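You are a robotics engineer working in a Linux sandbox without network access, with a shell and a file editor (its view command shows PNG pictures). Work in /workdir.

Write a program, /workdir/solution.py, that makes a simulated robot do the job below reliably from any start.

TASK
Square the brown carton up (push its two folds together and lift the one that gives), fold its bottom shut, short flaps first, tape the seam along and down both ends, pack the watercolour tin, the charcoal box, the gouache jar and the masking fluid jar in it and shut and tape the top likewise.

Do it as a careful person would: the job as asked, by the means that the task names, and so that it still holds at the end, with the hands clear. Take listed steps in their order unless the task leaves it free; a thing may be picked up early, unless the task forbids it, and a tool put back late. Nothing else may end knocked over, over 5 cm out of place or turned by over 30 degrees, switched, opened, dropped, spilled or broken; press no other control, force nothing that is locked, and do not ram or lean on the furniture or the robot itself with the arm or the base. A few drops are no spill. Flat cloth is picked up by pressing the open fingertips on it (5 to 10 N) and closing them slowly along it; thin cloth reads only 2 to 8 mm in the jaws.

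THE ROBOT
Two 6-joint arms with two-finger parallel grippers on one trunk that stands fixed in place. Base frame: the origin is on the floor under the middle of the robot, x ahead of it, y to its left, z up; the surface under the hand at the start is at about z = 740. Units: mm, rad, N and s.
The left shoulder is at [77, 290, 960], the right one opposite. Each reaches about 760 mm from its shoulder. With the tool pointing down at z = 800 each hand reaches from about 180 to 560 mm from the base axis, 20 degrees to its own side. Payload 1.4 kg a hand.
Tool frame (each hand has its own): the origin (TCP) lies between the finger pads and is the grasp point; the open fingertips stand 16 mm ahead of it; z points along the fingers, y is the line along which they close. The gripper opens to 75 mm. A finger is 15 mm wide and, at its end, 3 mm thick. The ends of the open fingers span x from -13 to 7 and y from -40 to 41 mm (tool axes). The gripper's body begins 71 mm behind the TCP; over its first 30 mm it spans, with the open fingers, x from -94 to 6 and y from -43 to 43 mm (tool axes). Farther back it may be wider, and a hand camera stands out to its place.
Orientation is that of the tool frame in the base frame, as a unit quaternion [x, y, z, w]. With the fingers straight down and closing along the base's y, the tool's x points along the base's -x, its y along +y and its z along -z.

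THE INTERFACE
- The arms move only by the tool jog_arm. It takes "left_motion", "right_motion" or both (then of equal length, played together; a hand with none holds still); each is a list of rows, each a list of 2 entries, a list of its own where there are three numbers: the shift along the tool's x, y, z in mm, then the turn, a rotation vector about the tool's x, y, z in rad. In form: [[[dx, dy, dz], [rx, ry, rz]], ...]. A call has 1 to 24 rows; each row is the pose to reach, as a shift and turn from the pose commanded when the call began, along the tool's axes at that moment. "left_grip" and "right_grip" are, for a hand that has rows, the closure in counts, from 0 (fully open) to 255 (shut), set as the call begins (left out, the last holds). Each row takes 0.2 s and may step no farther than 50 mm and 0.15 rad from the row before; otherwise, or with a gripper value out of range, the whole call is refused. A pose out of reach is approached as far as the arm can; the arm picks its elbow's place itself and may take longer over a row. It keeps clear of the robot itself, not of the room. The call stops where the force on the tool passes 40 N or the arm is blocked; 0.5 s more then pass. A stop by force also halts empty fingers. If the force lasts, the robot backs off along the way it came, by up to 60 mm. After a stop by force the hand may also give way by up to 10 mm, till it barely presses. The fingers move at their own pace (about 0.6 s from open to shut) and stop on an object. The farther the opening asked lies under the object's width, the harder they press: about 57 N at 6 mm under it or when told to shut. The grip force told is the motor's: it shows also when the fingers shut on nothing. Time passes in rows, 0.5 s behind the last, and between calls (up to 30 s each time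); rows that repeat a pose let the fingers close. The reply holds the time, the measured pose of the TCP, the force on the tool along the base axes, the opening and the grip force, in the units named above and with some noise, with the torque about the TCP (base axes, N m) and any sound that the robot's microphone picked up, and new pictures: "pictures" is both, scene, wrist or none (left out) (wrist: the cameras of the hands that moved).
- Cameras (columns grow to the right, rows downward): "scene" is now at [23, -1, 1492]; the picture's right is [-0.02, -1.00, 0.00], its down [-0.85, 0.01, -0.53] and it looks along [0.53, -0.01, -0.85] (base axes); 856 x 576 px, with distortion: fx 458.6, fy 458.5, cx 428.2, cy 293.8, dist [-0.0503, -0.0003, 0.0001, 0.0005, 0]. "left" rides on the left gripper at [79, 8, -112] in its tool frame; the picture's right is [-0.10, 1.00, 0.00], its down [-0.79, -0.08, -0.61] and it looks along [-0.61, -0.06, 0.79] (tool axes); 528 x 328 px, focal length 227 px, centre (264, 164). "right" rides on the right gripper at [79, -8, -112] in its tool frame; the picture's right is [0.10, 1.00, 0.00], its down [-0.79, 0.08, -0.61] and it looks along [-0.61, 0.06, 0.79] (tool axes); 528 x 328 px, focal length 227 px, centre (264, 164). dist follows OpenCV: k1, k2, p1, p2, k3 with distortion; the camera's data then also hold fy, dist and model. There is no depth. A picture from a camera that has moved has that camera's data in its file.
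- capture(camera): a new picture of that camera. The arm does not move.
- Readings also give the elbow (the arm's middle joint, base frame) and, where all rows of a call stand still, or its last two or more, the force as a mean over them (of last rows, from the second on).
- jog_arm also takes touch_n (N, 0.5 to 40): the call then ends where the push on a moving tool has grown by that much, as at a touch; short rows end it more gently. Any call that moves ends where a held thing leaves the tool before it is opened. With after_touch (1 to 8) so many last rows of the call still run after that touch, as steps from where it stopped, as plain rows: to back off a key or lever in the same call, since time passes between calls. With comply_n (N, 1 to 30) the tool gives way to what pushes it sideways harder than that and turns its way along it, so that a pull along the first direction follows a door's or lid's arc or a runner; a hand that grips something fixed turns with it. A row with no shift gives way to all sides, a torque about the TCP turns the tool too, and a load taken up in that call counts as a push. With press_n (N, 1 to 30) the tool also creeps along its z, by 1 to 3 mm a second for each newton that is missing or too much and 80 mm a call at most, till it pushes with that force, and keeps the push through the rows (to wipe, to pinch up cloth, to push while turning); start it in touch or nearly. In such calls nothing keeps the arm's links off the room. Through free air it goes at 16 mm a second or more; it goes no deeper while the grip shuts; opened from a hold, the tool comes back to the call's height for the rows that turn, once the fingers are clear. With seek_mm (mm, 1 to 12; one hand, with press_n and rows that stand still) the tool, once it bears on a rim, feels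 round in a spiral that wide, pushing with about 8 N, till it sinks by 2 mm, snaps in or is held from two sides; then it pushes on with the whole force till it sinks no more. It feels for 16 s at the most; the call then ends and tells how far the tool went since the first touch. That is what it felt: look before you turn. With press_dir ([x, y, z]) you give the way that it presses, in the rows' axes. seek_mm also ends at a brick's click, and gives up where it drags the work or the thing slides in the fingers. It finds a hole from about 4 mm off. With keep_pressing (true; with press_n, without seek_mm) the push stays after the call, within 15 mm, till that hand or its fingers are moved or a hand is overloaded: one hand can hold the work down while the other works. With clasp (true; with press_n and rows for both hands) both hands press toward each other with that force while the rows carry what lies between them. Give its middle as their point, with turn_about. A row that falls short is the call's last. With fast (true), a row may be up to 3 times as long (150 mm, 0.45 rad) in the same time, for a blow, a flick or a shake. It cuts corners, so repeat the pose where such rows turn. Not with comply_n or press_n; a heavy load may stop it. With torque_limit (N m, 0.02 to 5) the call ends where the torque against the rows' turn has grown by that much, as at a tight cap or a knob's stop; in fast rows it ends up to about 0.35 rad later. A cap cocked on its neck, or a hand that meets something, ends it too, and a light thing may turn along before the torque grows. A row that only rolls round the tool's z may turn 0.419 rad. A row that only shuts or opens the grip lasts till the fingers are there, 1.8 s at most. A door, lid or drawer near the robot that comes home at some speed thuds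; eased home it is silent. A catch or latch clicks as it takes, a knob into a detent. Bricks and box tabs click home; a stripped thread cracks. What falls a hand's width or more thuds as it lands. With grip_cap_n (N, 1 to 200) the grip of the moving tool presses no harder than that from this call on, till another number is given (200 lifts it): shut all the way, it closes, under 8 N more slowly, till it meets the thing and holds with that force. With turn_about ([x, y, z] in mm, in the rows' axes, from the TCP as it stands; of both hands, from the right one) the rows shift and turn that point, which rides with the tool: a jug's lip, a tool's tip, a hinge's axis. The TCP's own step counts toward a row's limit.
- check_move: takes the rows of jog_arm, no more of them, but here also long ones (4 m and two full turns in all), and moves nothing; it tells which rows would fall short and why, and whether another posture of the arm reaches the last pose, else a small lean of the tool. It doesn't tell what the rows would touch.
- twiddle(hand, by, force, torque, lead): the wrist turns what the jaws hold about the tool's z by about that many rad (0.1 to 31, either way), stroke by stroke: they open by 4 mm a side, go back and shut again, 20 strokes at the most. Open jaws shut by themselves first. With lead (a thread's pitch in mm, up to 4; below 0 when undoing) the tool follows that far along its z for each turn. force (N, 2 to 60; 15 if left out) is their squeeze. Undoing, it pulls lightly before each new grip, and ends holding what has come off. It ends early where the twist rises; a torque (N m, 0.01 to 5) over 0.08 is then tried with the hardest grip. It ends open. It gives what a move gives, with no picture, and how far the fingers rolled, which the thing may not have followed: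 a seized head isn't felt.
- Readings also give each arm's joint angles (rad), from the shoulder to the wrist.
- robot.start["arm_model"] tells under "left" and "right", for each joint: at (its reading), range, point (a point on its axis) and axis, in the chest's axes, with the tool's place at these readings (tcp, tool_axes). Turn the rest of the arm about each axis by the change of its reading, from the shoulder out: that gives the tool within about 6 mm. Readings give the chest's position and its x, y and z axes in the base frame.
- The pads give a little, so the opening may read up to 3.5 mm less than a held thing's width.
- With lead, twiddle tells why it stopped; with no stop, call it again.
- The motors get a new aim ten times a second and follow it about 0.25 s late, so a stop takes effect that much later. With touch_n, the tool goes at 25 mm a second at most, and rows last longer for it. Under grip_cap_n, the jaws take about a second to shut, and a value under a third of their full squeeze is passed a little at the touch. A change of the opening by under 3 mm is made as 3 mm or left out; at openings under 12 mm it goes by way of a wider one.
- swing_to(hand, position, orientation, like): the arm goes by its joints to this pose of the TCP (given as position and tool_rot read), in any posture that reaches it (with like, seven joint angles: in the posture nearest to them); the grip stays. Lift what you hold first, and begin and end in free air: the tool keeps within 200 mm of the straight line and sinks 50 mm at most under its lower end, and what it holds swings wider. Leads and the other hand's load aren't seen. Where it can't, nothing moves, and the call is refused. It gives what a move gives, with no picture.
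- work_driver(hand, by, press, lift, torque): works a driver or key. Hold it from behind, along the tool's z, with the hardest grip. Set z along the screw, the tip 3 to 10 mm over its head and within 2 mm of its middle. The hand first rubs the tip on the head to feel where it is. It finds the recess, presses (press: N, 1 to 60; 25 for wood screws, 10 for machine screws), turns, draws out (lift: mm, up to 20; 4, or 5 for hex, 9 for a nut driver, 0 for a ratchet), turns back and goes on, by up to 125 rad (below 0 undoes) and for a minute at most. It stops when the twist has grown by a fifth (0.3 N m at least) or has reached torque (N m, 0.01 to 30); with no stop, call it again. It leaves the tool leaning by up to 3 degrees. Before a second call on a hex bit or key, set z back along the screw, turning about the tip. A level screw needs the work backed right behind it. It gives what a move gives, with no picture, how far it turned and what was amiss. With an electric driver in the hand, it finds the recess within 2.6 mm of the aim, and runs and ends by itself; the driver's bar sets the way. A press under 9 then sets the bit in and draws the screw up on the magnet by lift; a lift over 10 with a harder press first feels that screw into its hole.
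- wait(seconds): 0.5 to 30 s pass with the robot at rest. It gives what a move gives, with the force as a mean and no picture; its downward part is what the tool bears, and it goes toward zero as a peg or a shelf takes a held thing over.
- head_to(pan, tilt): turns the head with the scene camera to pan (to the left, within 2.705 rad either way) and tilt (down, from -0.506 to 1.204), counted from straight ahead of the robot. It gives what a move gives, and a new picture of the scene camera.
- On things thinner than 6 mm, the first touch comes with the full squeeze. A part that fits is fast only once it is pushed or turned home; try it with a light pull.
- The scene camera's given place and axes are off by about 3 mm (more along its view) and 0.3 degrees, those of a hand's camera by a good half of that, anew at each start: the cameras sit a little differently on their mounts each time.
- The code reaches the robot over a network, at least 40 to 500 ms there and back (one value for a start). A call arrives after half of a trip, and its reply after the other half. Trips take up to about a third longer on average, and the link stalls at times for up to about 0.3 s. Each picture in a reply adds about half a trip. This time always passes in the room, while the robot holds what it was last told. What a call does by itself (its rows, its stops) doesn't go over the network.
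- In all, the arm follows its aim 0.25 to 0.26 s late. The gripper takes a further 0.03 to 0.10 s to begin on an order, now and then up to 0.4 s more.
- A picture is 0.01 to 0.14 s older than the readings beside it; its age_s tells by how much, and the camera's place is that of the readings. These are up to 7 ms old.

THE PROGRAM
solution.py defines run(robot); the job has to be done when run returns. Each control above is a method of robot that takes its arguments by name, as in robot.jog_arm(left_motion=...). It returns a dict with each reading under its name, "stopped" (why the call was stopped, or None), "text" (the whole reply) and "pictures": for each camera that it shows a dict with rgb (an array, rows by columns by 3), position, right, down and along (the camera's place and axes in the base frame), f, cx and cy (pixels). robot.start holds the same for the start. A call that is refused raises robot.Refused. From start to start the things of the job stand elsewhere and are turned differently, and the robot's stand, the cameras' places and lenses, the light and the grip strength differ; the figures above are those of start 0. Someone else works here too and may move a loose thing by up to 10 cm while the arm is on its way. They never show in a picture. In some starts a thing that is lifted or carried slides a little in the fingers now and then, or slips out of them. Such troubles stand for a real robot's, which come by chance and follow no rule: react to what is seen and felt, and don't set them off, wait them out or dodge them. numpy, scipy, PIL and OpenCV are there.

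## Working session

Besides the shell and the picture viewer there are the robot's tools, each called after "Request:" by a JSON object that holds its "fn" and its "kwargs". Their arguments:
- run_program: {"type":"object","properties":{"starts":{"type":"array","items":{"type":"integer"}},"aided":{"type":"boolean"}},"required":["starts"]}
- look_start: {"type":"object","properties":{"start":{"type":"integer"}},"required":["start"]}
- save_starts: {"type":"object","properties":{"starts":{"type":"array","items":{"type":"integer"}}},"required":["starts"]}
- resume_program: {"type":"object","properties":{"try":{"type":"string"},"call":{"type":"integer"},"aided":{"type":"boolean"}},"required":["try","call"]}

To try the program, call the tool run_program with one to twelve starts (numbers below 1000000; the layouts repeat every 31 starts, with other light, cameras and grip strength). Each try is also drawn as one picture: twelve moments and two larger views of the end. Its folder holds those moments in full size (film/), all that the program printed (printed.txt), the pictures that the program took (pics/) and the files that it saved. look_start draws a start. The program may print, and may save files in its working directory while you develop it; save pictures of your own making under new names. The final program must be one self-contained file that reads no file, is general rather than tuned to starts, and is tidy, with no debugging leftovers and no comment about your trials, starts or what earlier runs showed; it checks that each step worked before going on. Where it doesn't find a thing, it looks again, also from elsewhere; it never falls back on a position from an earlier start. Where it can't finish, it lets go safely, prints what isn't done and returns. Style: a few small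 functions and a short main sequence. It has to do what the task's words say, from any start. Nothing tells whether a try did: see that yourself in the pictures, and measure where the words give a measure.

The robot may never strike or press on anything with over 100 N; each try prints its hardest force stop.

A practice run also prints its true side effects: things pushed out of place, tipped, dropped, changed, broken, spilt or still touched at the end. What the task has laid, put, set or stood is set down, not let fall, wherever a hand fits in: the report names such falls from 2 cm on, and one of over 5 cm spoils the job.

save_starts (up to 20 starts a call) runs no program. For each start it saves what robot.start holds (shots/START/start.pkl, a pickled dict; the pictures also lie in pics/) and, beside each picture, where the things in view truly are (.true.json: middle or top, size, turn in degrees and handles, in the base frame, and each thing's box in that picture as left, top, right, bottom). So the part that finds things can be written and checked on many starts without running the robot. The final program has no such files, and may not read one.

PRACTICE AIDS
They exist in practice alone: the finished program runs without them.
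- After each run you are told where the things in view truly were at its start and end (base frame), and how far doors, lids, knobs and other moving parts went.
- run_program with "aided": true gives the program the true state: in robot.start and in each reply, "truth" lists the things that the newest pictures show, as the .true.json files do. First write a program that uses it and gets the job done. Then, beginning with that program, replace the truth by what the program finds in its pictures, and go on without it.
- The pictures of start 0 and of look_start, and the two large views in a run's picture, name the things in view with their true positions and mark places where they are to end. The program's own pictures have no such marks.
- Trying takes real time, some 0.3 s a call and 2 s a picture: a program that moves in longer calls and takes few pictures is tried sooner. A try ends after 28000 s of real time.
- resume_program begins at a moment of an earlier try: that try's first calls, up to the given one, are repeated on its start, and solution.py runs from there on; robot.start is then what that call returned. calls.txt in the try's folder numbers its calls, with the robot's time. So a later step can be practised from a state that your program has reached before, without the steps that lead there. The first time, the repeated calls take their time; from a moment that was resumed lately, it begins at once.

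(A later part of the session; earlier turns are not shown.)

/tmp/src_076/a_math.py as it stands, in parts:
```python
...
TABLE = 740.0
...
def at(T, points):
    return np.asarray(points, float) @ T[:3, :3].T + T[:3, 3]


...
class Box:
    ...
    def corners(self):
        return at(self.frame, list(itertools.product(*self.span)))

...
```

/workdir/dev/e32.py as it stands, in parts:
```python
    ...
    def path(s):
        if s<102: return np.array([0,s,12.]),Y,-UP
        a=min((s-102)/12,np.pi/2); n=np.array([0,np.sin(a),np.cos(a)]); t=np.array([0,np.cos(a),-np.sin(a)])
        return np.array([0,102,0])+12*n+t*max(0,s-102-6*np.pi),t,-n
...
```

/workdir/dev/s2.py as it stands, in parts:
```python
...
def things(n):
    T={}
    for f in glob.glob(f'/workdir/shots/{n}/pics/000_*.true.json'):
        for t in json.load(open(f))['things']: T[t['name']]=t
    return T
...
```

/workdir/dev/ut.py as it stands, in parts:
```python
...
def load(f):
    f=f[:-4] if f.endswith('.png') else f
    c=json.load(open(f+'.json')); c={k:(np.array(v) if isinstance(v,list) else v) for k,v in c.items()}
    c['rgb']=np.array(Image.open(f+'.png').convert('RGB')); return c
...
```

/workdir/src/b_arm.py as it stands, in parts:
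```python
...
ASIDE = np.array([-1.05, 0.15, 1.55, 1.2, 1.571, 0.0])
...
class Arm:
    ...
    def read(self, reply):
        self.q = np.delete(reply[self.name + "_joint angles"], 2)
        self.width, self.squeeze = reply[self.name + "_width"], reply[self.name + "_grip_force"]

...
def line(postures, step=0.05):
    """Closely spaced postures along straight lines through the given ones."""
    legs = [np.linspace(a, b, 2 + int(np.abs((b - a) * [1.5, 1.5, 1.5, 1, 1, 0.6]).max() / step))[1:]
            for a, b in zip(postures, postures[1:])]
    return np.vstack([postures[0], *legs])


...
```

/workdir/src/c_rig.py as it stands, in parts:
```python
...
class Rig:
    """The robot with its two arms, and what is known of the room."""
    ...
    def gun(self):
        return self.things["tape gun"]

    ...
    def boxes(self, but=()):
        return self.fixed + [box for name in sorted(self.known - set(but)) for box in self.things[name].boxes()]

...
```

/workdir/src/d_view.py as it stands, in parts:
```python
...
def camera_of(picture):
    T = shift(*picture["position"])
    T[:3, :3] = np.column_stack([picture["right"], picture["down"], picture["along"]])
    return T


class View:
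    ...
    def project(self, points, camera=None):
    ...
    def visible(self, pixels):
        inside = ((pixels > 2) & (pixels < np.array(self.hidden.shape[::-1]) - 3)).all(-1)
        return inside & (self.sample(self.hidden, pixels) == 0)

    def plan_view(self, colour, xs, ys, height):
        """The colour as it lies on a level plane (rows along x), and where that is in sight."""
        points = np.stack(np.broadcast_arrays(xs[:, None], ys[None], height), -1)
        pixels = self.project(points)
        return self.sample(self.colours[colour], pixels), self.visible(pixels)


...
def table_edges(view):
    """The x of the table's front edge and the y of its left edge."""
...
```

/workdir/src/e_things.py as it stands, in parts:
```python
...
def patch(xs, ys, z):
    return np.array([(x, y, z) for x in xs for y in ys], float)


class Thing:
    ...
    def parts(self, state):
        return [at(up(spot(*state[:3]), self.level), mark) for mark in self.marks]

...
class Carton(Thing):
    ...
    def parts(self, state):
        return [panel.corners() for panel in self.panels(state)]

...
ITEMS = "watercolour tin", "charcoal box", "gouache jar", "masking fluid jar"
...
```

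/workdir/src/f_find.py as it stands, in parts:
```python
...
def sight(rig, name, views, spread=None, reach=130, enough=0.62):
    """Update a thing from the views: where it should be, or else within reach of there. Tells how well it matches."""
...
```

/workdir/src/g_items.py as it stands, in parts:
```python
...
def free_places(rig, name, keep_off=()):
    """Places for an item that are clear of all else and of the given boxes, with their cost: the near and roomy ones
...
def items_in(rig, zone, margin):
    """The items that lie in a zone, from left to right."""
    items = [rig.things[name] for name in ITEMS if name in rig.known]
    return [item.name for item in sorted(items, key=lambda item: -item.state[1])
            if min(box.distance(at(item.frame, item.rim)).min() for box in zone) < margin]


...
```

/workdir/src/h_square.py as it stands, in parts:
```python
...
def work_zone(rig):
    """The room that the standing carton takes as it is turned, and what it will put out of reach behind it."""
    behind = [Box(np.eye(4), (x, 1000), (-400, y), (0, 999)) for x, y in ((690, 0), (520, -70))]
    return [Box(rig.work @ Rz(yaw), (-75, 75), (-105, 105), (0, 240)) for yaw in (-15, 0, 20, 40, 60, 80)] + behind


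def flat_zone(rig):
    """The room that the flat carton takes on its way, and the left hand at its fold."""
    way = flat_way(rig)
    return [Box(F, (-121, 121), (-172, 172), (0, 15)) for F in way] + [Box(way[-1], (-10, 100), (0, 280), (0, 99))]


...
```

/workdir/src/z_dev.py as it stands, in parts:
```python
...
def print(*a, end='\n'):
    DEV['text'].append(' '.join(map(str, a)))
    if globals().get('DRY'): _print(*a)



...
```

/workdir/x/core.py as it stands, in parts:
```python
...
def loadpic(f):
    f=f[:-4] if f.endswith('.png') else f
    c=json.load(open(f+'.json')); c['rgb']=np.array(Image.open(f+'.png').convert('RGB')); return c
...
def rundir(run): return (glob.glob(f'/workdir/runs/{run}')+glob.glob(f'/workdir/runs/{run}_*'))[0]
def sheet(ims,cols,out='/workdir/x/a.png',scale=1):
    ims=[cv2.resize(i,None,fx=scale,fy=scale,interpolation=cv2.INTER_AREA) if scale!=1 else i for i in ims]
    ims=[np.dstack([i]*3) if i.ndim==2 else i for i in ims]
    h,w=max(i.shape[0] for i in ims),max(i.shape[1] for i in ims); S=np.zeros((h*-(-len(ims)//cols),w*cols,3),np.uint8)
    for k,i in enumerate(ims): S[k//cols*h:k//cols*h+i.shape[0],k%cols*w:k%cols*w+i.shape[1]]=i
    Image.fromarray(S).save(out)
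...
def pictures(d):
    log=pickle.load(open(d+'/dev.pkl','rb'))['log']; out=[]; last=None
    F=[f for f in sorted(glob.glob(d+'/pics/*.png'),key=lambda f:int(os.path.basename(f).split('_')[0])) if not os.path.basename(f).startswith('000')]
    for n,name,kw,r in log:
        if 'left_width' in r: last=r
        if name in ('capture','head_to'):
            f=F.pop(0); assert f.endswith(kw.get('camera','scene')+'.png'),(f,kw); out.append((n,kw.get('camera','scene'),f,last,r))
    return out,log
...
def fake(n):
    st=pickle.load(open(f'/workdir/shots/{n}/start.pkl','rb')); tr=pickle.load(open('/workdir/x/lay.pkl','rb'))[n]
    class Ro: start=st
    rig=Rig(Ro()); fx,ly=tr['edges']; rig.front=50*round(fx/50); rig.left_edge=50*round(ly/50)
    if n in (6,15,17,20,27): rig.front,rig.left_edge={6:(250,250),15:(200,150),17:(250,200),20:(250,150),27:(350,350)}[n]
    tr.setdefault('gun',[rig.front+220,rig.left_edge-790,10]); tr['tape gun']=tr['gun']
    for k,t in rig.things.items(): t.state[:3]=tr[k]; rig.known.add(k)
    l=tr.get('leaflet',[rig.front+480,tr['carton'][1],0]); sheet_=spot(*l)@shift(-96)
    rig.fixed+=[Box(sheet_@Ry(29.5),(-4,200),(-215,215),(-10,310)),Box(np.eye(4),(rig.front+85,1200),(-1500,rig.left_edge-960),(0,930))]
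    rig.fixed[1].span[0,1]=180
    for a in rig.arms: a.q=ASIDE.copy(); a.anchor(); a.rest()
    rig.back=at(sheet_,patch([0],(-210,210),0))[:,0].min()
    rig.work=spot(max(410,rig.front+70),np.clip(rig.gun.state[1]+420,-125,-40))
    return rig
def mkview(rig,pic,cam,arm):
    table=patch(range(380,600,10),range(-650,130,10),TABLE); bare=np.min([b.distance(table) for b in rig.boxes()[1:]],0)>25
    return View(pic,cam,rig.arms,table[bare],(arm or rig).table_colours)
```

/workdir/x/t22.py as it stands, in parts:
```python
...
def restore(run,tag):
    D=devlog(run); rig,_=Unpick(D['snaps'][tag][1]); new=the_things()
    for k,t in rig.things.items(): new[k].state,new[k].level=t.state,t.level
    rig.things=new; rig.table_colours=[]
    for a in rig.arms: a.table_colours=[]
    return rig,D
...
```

View /workdir/x/a.png

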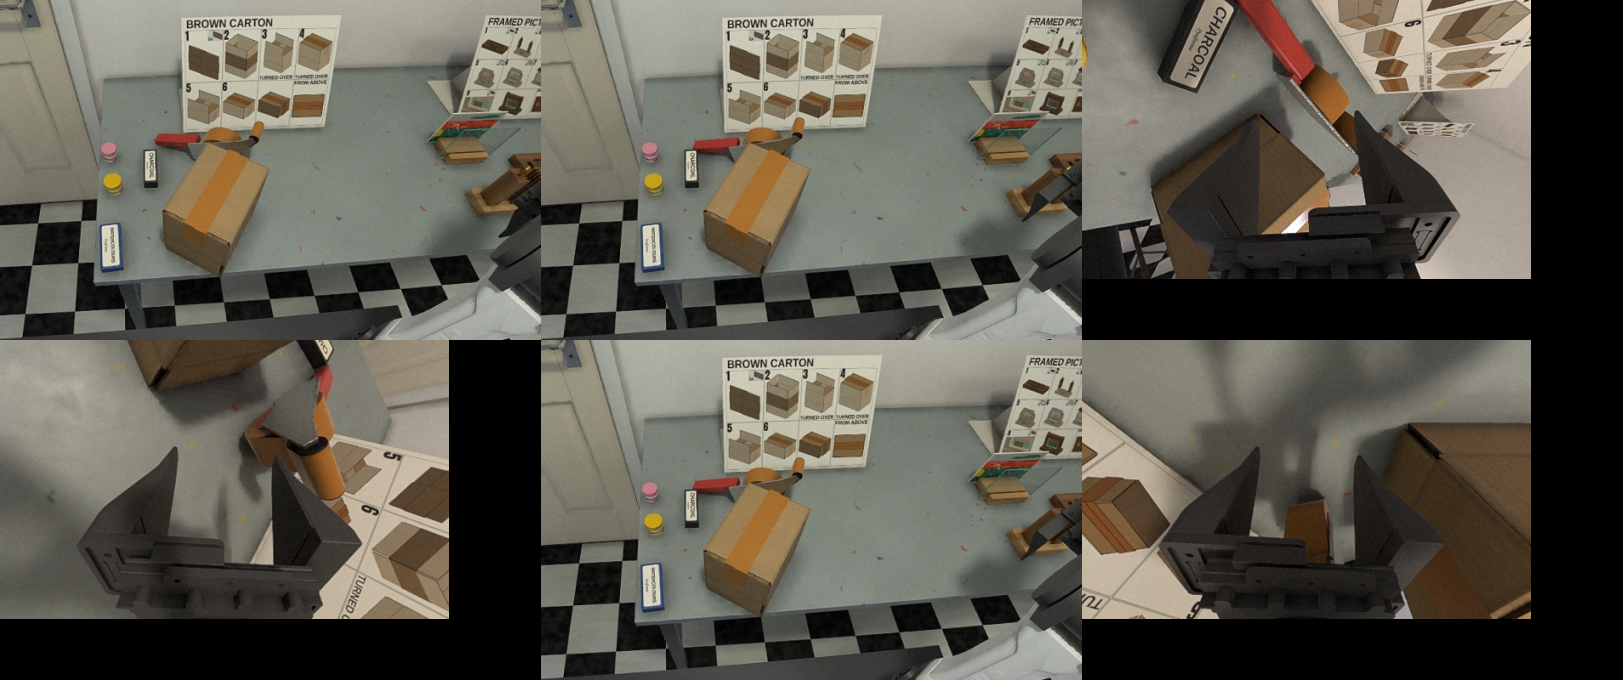

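```bash
cd /workdir/x; grep -vE "judge|^  (carry|roll)" ../runs/078_start49/log.txt | head -14 | cut -c1-160; cat > t36.py <<'E'
from t22 import *
def draw_plan(rig,zone,extra=(),f='/workdir/x/a.png'):
    im=np.full((700,1100,3),255,np.uint8); P=lambda p:np.int32(np.c_[400-np.array(p)[:,1],850-np.array(p)[:,0]])
    cv2.polylines(im,[P([(rig.front,-700),(rig.front,rig.left_edge),(900,rig.left_edge)])],False,(0,0,0))
    for b in zone: cv2.polylines(im,[cv2.convexHull(P(b.corners()))],True,(255,170,170))
    for b in rig.boxes()[1:]: cv2.polylines(im,[cv2.convexHull(P(b.corners()))],True,(0,0,200))
    for T in extra: cv2.line(im,*map(tuple,P(at(T,[(-10,0,0),(10,0,0)]))),(0,150,0))
    return im
if __name__=='__main__':
    rig,D=restore('078_start49','1'); print(rig.front,rig.left_edge,rig.back,rig.work[:2,3],{k:t.state[:3].round() for k,t in rig.things.items()})
    z=work_zone(rig)+flat_zone(rig); ims=[]
    for a in rig.arms: a.q=ASIDE
    for st in (None,1):
        if st: rig.things[ITEMS[0]].state[:3]=440,1,140; rig.things[ITEMS[1]].state[:3]=603,-16,182
        fp=free_places(rig,ITEMS[0],z); print(len(fp),items_in(rig,z,10)); ims.append(draw_plan(rig,z,[p for _,p in fp]))
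    sheet(ims,2,scale=.75)
E
rm -f a.png; python3 t36.py
```

```text
SNAP 0 0 t=0
STEP 0 get_ready
  carton [ 491.5 -279.2  -19.2    2.     0.     0.     0.     0.     0. ]
  true #25  [472.0, -197.0, 813.0] -109.0 tilt 0
SNAP 1 25 t=48
STEP 1 square_up
   last look #38 charcoal box 1.00 2 0.00
   put look #50 charcoal box 0.86 7 0.01
   last look #58 watercolour tin 0.66 6 0.00
   put look #70 watercolour tin 0.89 3 0.01
Trouble: no hand can move the watercolour tin.
  MOVED ('watercolour tin', (np.float64(93.08223756692408), np.float64(0.0061097127590637335)))
   last look #90 watercolour tin 0.97 1 0.00
   put look #101 watercolour tin 0.99 3 0.01
346.0 66.0 708.6711056924748 [ 416. -125.] {'carton': array([ 492., -279.,  -19.]), 'tape gun': array([ 637., -591.,    6.]), 'watercolour tin': array([518.,  42.,  53.]), 'charcoal box': array([412.,  44., -87.]), 'gouache jar': array([637.,  61.,   0.]), 'masking fluid jar': array([ 503., -615.,    0.])}
8 ['charcoal box', 'watercolour tin']
0 ['watercolour tin']
```

View /workdir/x/a.png

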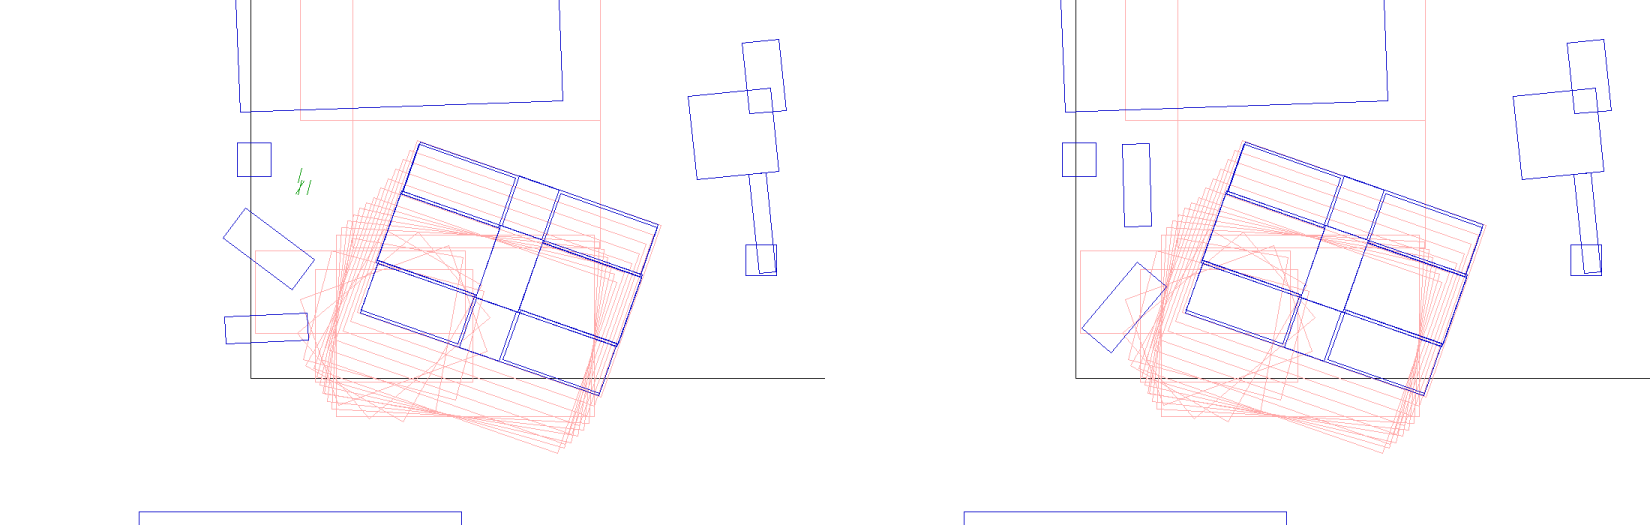

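```bash
cd /workdir/x; cat > t37.py <<'E'
from t22 import *
ims=[]
for run in sorted(glob.glob('/workdir/runs/07[78]_*')):
    run=os.path.basename(run); rig,D=restore(run,'1'); n=int(run.split('start')[1])%31; f=fake(n)
    print(run,rig.front,rig.left_edge,'true',f.front,f.left_edge,'back %d/%d'%(rig.back,f.back),'clutter %d/%d'%(rig.fixed[-1].span[1,1],f.fixed[-1].span[1,1]))
for run in ('078_start49','078_start47'):
    P,log=pictures(rundir(run)); ims.append(loadpic(P[0][2])['rgb'])
sheet(ims,2)
E
rm -f a.png; python3 t37.py; head -8 ../runs/078_start47/log.txt
```

```text
077_start1 248.0 306.0 true 250 300 back 606/622 clutter -669/-660
077_start11 342.0 264.0 true 350 250 back 755/734 clutter -694/-710
077_start12 194.0 204.0 true 200 200 back 627/647 clutter -753/-760
077_start14 296.0 256.0 true 300 250 back 696/687 clutter -703/-710
077_start2 198.0 200.0 true 200 200 back 583/565 clutter -764/-760
077_start20 246.0 150.0 true 250 150 back 671/634 clutter -809/-810
077_start24 302.0 256.0 true 300 250 back 777/684 clutter -716/-710
077_start25 244.0 254.0 true 250 250 back 599/585 clutter -708/-710
077_start6 246.0 250.0 true 250 250 back 613/600 clutter -711/-710
077_start8 352.0 152.0 true 350 150 back 762/753 clutter -809/-810
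078_start11 342.0 264.0 true 350 250 back 755/734 clutter -694/-710
078_start2 198.0 200.0 true 200 200 back 583/565 clutter -764/-760
078_start24 302.0 256.0 true 300 250 back 777/684 clutter -716/-710
078_start35 298.0 158.0 true 300 150 back 728/720 clutter -801/-810
078_start36 192.0 150.0 true 200 150 back 590/598 clutter -807/-810
078_start38 244.0 152.0 true 250 150 back 701/705 clutter -813/-810
078_start40 300.0 308.0 true 300 300 back 725/684 clutter -657/-660
078_start44 192.0 204.0 true 200 200 back 614/620 clutter -761/-760
078_start46 192.0 146.0 true 200 150 back 570/576 clutter -822/-810
078_start47 346.0 198.0 true 350 200 back 694/734 clutter -770/-760
078_start49 346.0 66.0 true 350 200 back 708/734 clutter -769/-760
078_start52 246.0 250.0 true 250 300 back 669/634 clutter -707/-660
SNAP 0 0 t=0
STEP 0 get_ready
Trouble: the charcoal box can't be found.
Trouble: the charcoal box can't be found.
  carton [ 522.6 -249.6   18.6    2.     0.     0.     0.     0.     0. ]
  true #72  [454.0, -197.0, 813.0] -72.0 tilt 0
SNAP 1 72 t=157
STEP 1 square_up
```

View /workdir/x/a.png

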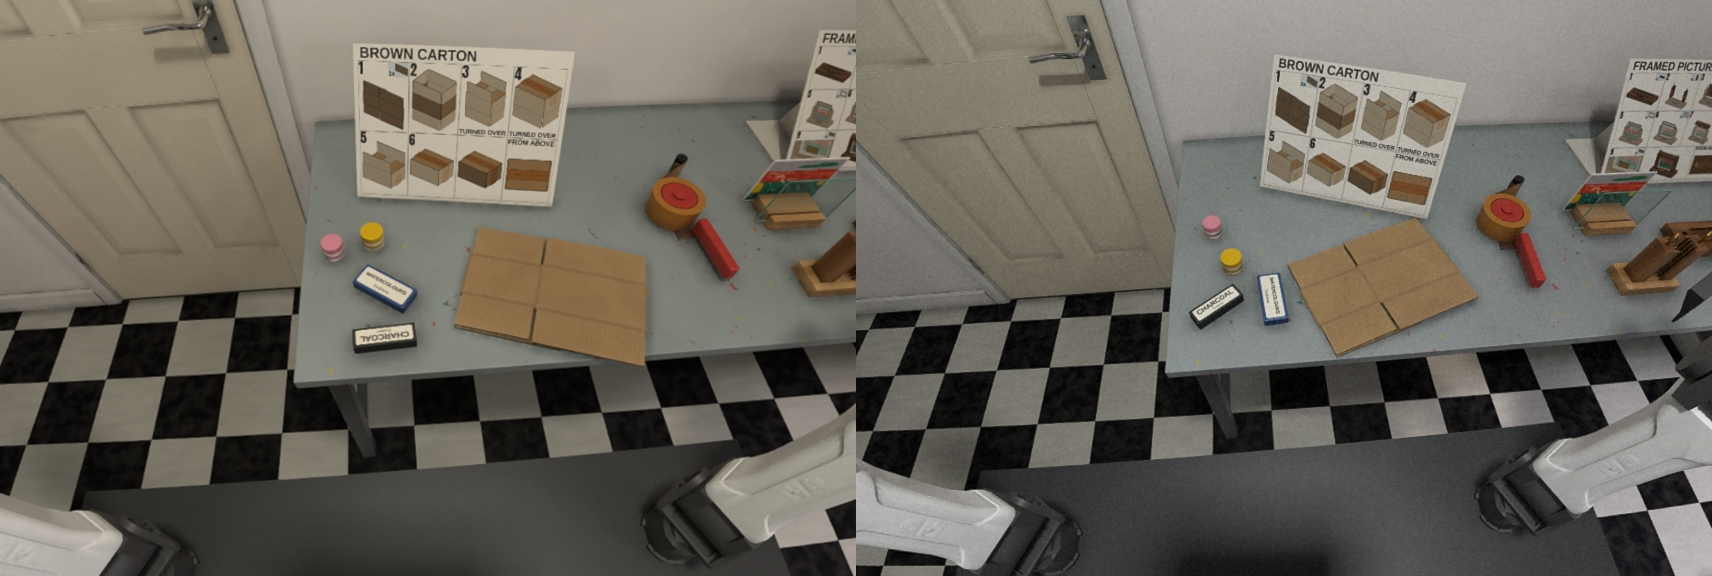

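Request:
{"fn": "save_starts", "kwargs": {"starts": [100,101,102,103,104,105,106,107,108,109,110,111,112,113,114,115,116,117,118,119]}}

```text
shots/100: start.pkl, pics/000_scene.true.json, pics/000_right.true.json, pics/000_left.true.json
shots/101: start.pkl, pics/000_scene.true.json, pics/000_right.true.json, pics/000_left.true.json
shots/102: start.pkl, pics/000_scene.true.json, pics/000_right.true.json, pics/000_left.true.json
shots/103: start.pkl, pics/000_scene.true.json, pics/000_right.true.json, pics/000_left.true.json
shots/104: start.pkl, pics/000_scene.true.json, pics/000_right.true.json, pics/000_left.true.json
shots/105: start.pkl, pics/000_scene.true.json, pics/000_right.true.json, pics/000_left.true.json
shots/106: start.pkl, pics/000_scene.true.json, pics/000_right.true.json, pics/000_left.true.json
shots/107: start.pkl, pics/000_scene.true.json, pics/000_right.true.json, pics/000_left.true.json
shots/108: start.pkl, pics/000_scene.true.json, pics/000_right.true.json, pics/000_left.true.json
shots/109: start.pkl, pics/000_scene.true.json, pics/000_right.true.json, pics/000_left.true.json
shots/110: start.pkl, pics/000_scene.true.json, pics/000_right.true.json, pics/000_left.true.json
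shots/111: start.pkl, pics/000_scene.true.json, pics/000_right.true.json, pics/000_left.true.json
shots/112: start.pkl, pics/000_scene.true.json, pics/000_right.true.json, pics/000_left.true.json
shots/113: start.pkl, pics/000_scene.true.json, pics/000_right.true.json, pics/000_left.true.json
shots/114: start.pkl, pics/000_scene.true.json, pics/000_right.true.json, pics/000_left.true.json
shots/115: start.pkl, pics/000_scene.true.json, pics/000_right.true.json, pics/000_left.true.json
shots/116: start.pkl, pics/000_scene.true.json, pics/000_right.true.json, pics/000_left.true.json
shots/117: start.pkl, pics/000_scene.true.json, pics/000_right.true.json, pics/000_left.true.json
shots/118: start.pkl, pics/000_scene.true.json, pics/000_right.true.json, pics/000_left.true.json
shots/119: start.pkl, pics/000_scene.true.json, pics/000_right.true.json, pics/000_left.true.json
```

Request:
{"fn": "save_starts", "kwargs": {"starts": [120,121,122,123,124,125,126,127,128,129,130,131,132,133,134,135,136,137,138,139]}}

```text
shots/120: start.pkl, pics/000_scene.true.json, pics/000_right.true.json, pics/000_left.true.json
shots/121: start.pkl, pics/000_scene.true.json, pics/000_right.true.json, pics/000_left.true.json
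shots/122: start.pkl, pics/000_scene.true.json, pics/000_right.true.json, pics/000_left.true.json
shots/123: start.pkl, pics/000_scene.true.json, pics/000_right.true.json, pics/000_left.true.json
shots/124: start.pkl, pics/000_scene.true.json, pics/000_right.true.json, pics/000_left.true.json
shots/125: start.pkl, pics/000_scene.true.json, pics/000_right.true.json, pics/000_left.true.json
shots/126: start.pkl, pics/000_scene.true.json, pics/000_right.true.json, pics/000_left.true.json
shots/127: start.pkl, pics/000_scene.true.json, pics/000_right.true.json, pics/000_left.true.json
shots/128: start.pkl, pics/000_scene.true.json, pics/000_right.true.json, pics/000_left.true.json
shots/129: start.pkl, pics/000_scene.true.json, pics/000_right.true.json, pics/000_left.true.json
shots/130: start.pkl, pics/000_scene.true.json, pics/000_right.true.json, pics/000_left.true.json
shots/131: start.pkl, pics/000_scene.true.json, pics/000_right.true.json, pics/000_left.true.json
shots/132: start.pkl, pics/000_scene.true.json, pics/000_right.true.json, pics/000_left.true.json
shots/133: start.pkl, pics/000_scene.true.json, pics/000_right.true.json, pics/000_left.true.json
shots/134: start.pkl, pics/000_scene.true.json, pics/000_right.true.json, pics/000_left.true.json
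shots/135: start.pkl, pics/000_scene.true.json, pics/000_right.true.json, pics/000_left.true.json
shots/136: start.pkl, pics/000_scene.true.json, pics/000_right.true.json, pics/000_left.true.json
shots/137: start.pkl, pics/000_scene.true.json, pics/000_right.true.json, pics/000_left.true.json
shots/138: start.pkl, pics/000_scene.true.json, pics/000_right.true.json, pics/000_left.true.json
shots/139: start.pkl, pics/000_scene.true.json, pics/000_right.true.json, pics/000_left.true.json
```

Request:
{"fn": "save_starts", "kwargs": {"starts": [140,141,142,143,144,145,146,147,148,149,150,151,152,153,154,155,156,157,158,159]}}

```text
shots/140: start.pkl, pics/000_scene.true.json, pics/000_right.true.json, pics/000_left.true.json
shots/141: start.pkl, pics/000_scene.true.json, pics/000_right.true.json, pics/000_left.true.json
shots/142: start.pkl, pics/000_scene.true.json, pics/000_right.true.json, pics/000_left.true.json
shots/143: start.pkl, pics/000_scene.true.json, pics/000_right.true.json, pics/000_left.true.json
shots/144: start.pkl, pics/000_scene.true.json, pics/000_right.true.json, pics/000_left.true.json
shots/145: start.pkl, pics/000_scene.true.json, pics/000_right.true.json, pics/000_left.true.json
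shots/146: start.pkl, pics/000_scene.true.json, pics/000_right.true.json, pics/000_left.true.json
shots/147: start.pkl, pics/000_scene.true.json, pics/000_right.true.json, pics/000_left.true.json
shots/148: start.pkl, pics/000_scene.true.json, pics/000_right.true.json, pics/000_left.true.json
shots/149: start.pkl, pics/000_scene.true.json, pics/000_right.true.json, pics/000_left.true.json
shots/150: start.pkl, pics/000_scene.true.json, pics/000_right.true.json, pics/000_left.true.json
shots/151: start.pkl, pics/000_scene.true.json, pics/000_right.true.json, pics/000_left.true.json
shots/152: start.pkl, pics/000_scene.true.json, pics/000_right.true.json, pics/000_left.true.json
shots/153: start.pkl, pics/000_scene.true.json, pics/000_right.true.json, pics/000_left.true.json
shots/154: start.pkl, pics/000_scene.true.json, pics/000_right.true.json, pics/000_left.true.json
shots/155: start.pkl, pics/000_scene.true.json, pics/000_right.true.json, pics/000_left.true.json
shots/156: start.pkl, pics/000_scene.true.json, pics/000_right.true.json, pics/000_left.true.json
shots/157: start.pkl, pics/000_scene.true.json, pics/000_right.true.json, pics/000_left.true.json
shots/158: start.pkl, pics/000_scene.true.json, pics/000_right.true.json, pics/000_left.true.json
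shots/159: start.pkl, pics/000_scene.true.json, pics/000_right.true.json, pics/000_left.true.json
```

```bash
cd /workdir/x; rm -f a.png; python3 -c "
from core import *
sheet([loadpic('/workdir/shots/%d/pics/000_scene'%n)['rgb'] for n in range(100,116)],4,scale=.5)"
```

```text
(no output)
```

View /workdir/x/a.png

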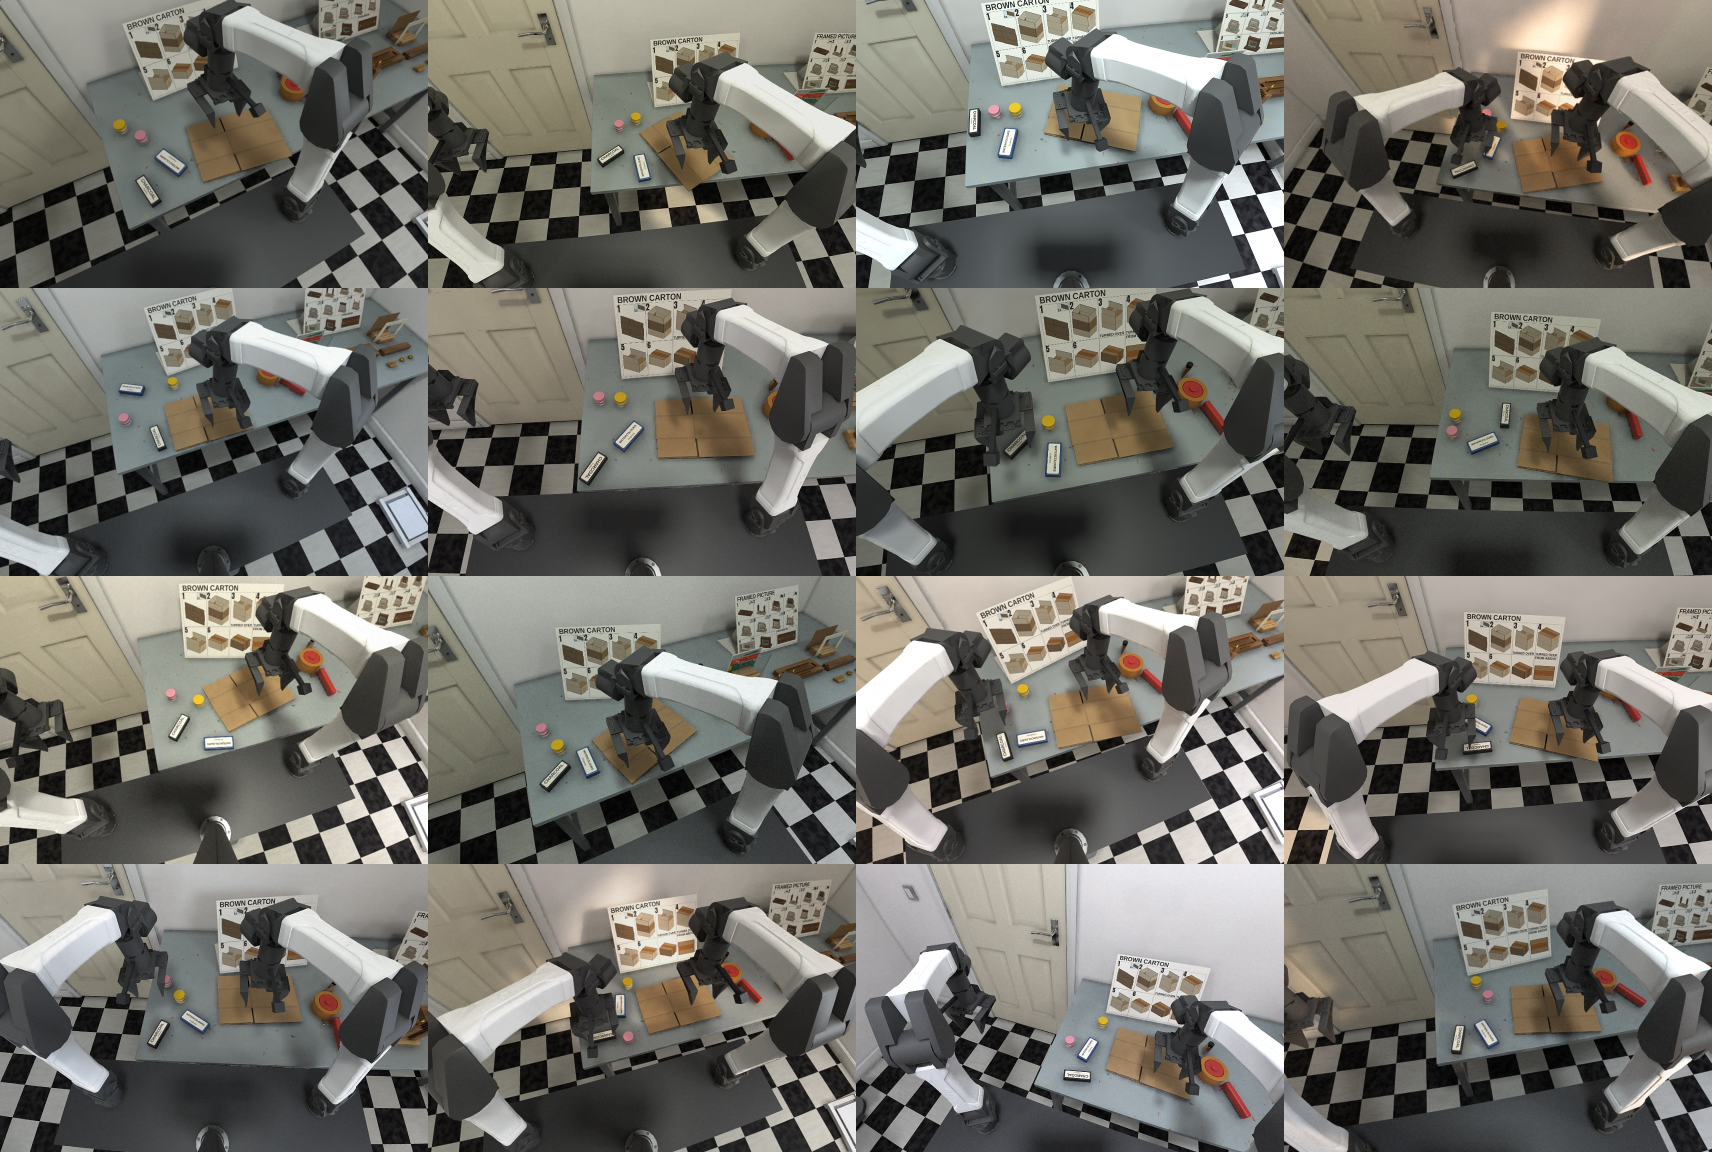

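```bash
cd /workdir/x; cat > t38.py <<'E'
# survey perception on all head pictures: t38.py [edges|things] [part k of 2]
import core
from t22 import *
LAY=pickle.load(open('lay.pkl','rb'))
TRUE_EDGES={21:(250,250),27:(350,350)}
def cases():
    seen=set()
    for d in sorted(glob.glob('/workdir/runs/0[67]*_start*'))[::-1]:
        n=int(d.split('start')[1])
        try:
            P,log=pictures(d)
            if n in seen or log[P[0][0]-1][1]!='head_to' and log[P[0][0]-2][1]!='head_to' or P[0][0]>8: continue
        except Exception: continue
        seen.add(n); yield 'S%d'%n,n,loadpic(P[0][2]),P[0][3]
    for n in [*range(31),*range(100,160)]:
        st=pickle.load(open(f'/workdir/shots/{n}/start.pkl','rb')); yield 'B%d'%n,n,st['pictures']['scene'],st
def setup(n,pic,last):
    true=fake(n%31); true.front,true.left_edge=TRUE_EDGES.get(n%31,(true.front,true.left_edge))
    rig=Rig(true.robot)
    for a in rig.arms: a.read(last)
    return rig,true,mkview(rig,pic,camera_of(pic),None)
if __name__=='__main__':
  for i,(tag,n,pic,last) in enumerate(cases()):
    if len(sys.argv)>2 and i%2!=int(sys.argv[2]): continue
    rig,true,view=setup(n,pic,last); o=''
    if sys.argv[1]=='edges':
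        f,l=table_edges(view); vis=view.visible(view.project(patch(range(true.front,true.front+560,10),[true.left_edge],TABLE))).mean()
        if abs(f-true.front)>12 or (abs(l-true.left_edge)>16 and vis>.95): print(tag,n%31,f,l,'true',true.front,true.left_edge,'vis %.2f'%vis)
    else:
        rig.front,rig.left_edge=true.front,true.left_edge; rig.gun.state[1]=-500
        for k,t in rig.things.items():
            T=true.things[k]; vis=view.visible(view.project(np.vstack(T.parts(T.state)))).mean()
            if k=='tape gun' and 'gun' not in LAY[n%31] or (k in('carton','tape gun') and tag[0]=='B'):
                if k=='carton' or 'gun' in LAY[n%31]: t.state=T.state; rig.known.add(k); continue
                sight(rig,k,[view],reach=450); continue
            s=sight(rig,k,[view],reach=450); e=np.hypot(*(t.state[:2]-T.state[:2]))
            if (s and e>15) or (vis==1 and s<.75): o+=' | %s s%.2f e%d v%.1f'%(k[:5],s,e,vis)
        if o: print(tag,n%31,o,flush=True)
  print('cases',i+1)
E
python3 t38.py edges; (python3 t38.py things 0 & python3 t38.py things 1; wait)
```

```text
S49 18 346.0 68.0 true 350 200 vis 1.00
S47 16 346.0 70.0 true 350 200 vis 1.00
S27 27 298.0 348.0 true 350 350 vis 1.00
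B8 8 352.0 66.0 true 350 150 vis 1.00
B27 27 436.0 352.0 true 350 350 vis 0.61
B108 15 192.0 68.0 true 200 150 vis 1.00
B120 27 296.0 350.0 true 350 350 vis 1.00
B121 28 182.0 300.0 true 200 300 vis 0.39
B129 5 200.0 68.0 true 200 150 vis 1.00
B141 17 236.0 70.0 true 250 200 vis 0.54
B144 20 310.0 154.0 true 250 150 vis 1.00
B150 26 236.0 64.0 true 250 300 vis 0.29
B151 27 292.0 354.0 true 350 350 vis 1.00
cases 120
B27 27  | maski s0.64 e797 v0.0
B112 19  | maski s0.75 e709 v0.0
B113 20  | charc s0.67 e110 v0.2
cases 120
cases 120
```

```bash
cd /workdir/x; sed -i 's/27:(350,350)}$/27:(300,350)}/' t38.py; cat > t39.py <<'E'
from t38 import *
def lines(view,xs,ys,axis,mode):
    maps=[view.plan_view(c,xs,ys,TABLE)[0] for c in ('light','paper','warm')]
    maps=[cv2.blur(m,(1,3) if axis==1 else (3,1)) for m in maps]
    d=[np.abs(np.take(m,range(3,m.shape[axis]),axis)-np.take(m,range(m.shape[axis]-3),axis)) for m in maps]
    st=d[0]+d[1] if mode[0]=='a' else d[0]+1.5*d[2]
    if mode[1]=='p': return np.percentile(st,35,axis=1-axis)
    if mode[1]=='q': return np.percentile(st,50,axis=1-axis)
    L=np.minimum(st,float(mode[1:])).mean(1-axis); return L
R={}
for tag,n,pic,last in cases():
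    rig,true,view=setup(n,pic,last)
    for axis in (0,1):
        xs,ys=(np.arange(440,130,-2.),np.arange(-640,90,5.)) if axis==0 else (np.arange(true.front+20,true.front+560,5.),np.arange(60,480,2.))
        e=patch([true.front],ys,TABLE) if axis==0 else patch(xs,[true.left_edge],TABLE)
        if view.visible(view.project(e)).mean()<(.95 if axis else .7): continue
        for mode in 'ap','bp','aq','bq','a0.2','b0.2','a0.35','b0.3','b0.12':
            L=lines(view,xs,ys,axis,mode); L=L-np.median(L[:20]); c=(xs,ys)[axis][2:-1]; d=(c-(true.front,true.left_edge)[axis])*(2*axis-1)
            R.setdefault((axis,mode),[]).append((L[abs(d)<=16].max()/L.max(),L[d<-16].max()/L.max(),tag))
for k,v in R.items():
    print(k,len(v),'true min',[(round(float(a),2),t) for a,b,t in sorted(v)[:3]],'false max',[(round(float(b),2),t) for a,b,t in sorted(v,key=lambda r:-r[1])[:3]])
E
python3 t39.py
```

```text
(0, 'ap') 100 true min [(0.15, 'B138'), (0.2, 'B141'), (0.2, 'B8')] false max [(0.26, 'B144'), (0.18, 'B106'), (0.16, 'B20')]
(0, 'bp') 100 true min [(0.18, 'B138'), (0.25, 'B141'), (0.29, 'S24')] false max [(0.24, 'B144'), (0.2, 'B106'), (0.15, 'B20')]
(0, 'aq') 100 true min [(0.17, 'B138'), (0.18, 'B141'), (0.26, 'B116')] false max [(0.43, 'B127'), (0.4, 'B137'), (0.28, 'B144')]
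(0, 'bq') 100 true min [(0.26, 'B116'), (0.27, 'B141'), (0.29, 'B138')] false max [(0.81, 'B137'), (0.62, 'B144'), (0.51, 'S35')]
(0, 'a0.2') 100 true min [(0.8, 'B102'), (0.81, 'B110'), (0.82, 'B141')] false max [(0.78, 'B106'), (0.71, 'B144'), (0.65, 'B20')]
(0, 'b0.2') 100 true min [(0.8, 'B141'), (0.85, 'B110'), (0.9, 'B156')] false max [(0.65, 'B144'), (0.64, 'B20'), (0.64, 'B6')]
(0, 'a0.35') 100 true min [(0.79, 'B141'), (0.85, 'B110'), (0.87, 'B102')] false max [(0.66, 'B144'), (0.63, 'B20'), (0.6, 'B6')]
(0, 'b0.3') 100 true min [(0.72, 'B141'), (0.83, 'B110'), (0.85, 'B17')] false max [(0.69, 'B144'), (0.68, 'B137'), (0.63, 'B20')]
(0, 'b0.12') 100 true min [(0.81, 'B102'), (0.82, 'B110'), (0.86, 'B156')] false max [(0.79, 'B106'), (0.69, 'B144'), (0.66, 'B20')]
(1, 'ap') 87 true min [(1.0, 'B144'), (1.0, 'B22'), (1.0, 'S46')] false max [(0.35, 'B120'), (0.28, 'B151'), (0.28, 'B153')]
(1, 'bp') 87 true min [(1.0, 'B22'), (1.0, 'B144'), (1.0, 'S4')] false max [(0.23, 'B120'), (0.22, 'B151'), (0.2, 'B9')]
(1, 'aq') 87 true min [(0.49, 'B129'), (0.49, 'S3'), (0.51, 'B5')] false max [(0.65, 'S49'), (0.64, 'B120'), (0.64, 'B151')]
(1, 'bq') 87 true min [(0.66, 'S3'), (1.0, 'B22'), (1.0, 'S46')] false max [(0.66, 'B120'), (0.57, 'B151'), (0.47, 'S27')]
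(1, 'a0.2') 87 true min [(1.0, 'S22'), (1.0, 'B22'), (1.0, 'S4')] false max [(0.55, 'B120'), (0.54, 'S27'), (0.53, 'B151')]
(1, 'b0.2') 87 true min [(1.0, 'B8'), (1.0, 'B101'), (1.0, 'B115')] false max [(0.6, 'B120'), (0.56, 'B151'), (0.53, 'S27')]
(1, 'a0.35') 87 true min [(1.0, 'S7'), (1.0, 'B101'), (1.0, 'S8')] false max [(0.71, 'B151'), (0.67, 'B120'), (0.65, 'S49')]
(1, 'b0.3') 87 true min [(1.0, 'B115'), (1.0, 'B8'), (1.0, 'B132')] false max [(0.71, 'B151'), (0.7, 'B120'), (0.56, 'B9')]
(1, 'b0.12') 87 true min [(1.0, 'B146'), (1.0, 'B101'), (1.0, 'B22')] false max [(0.56, 'B120'), (0.55, 'S27'), (0.5, 'B151')]
```

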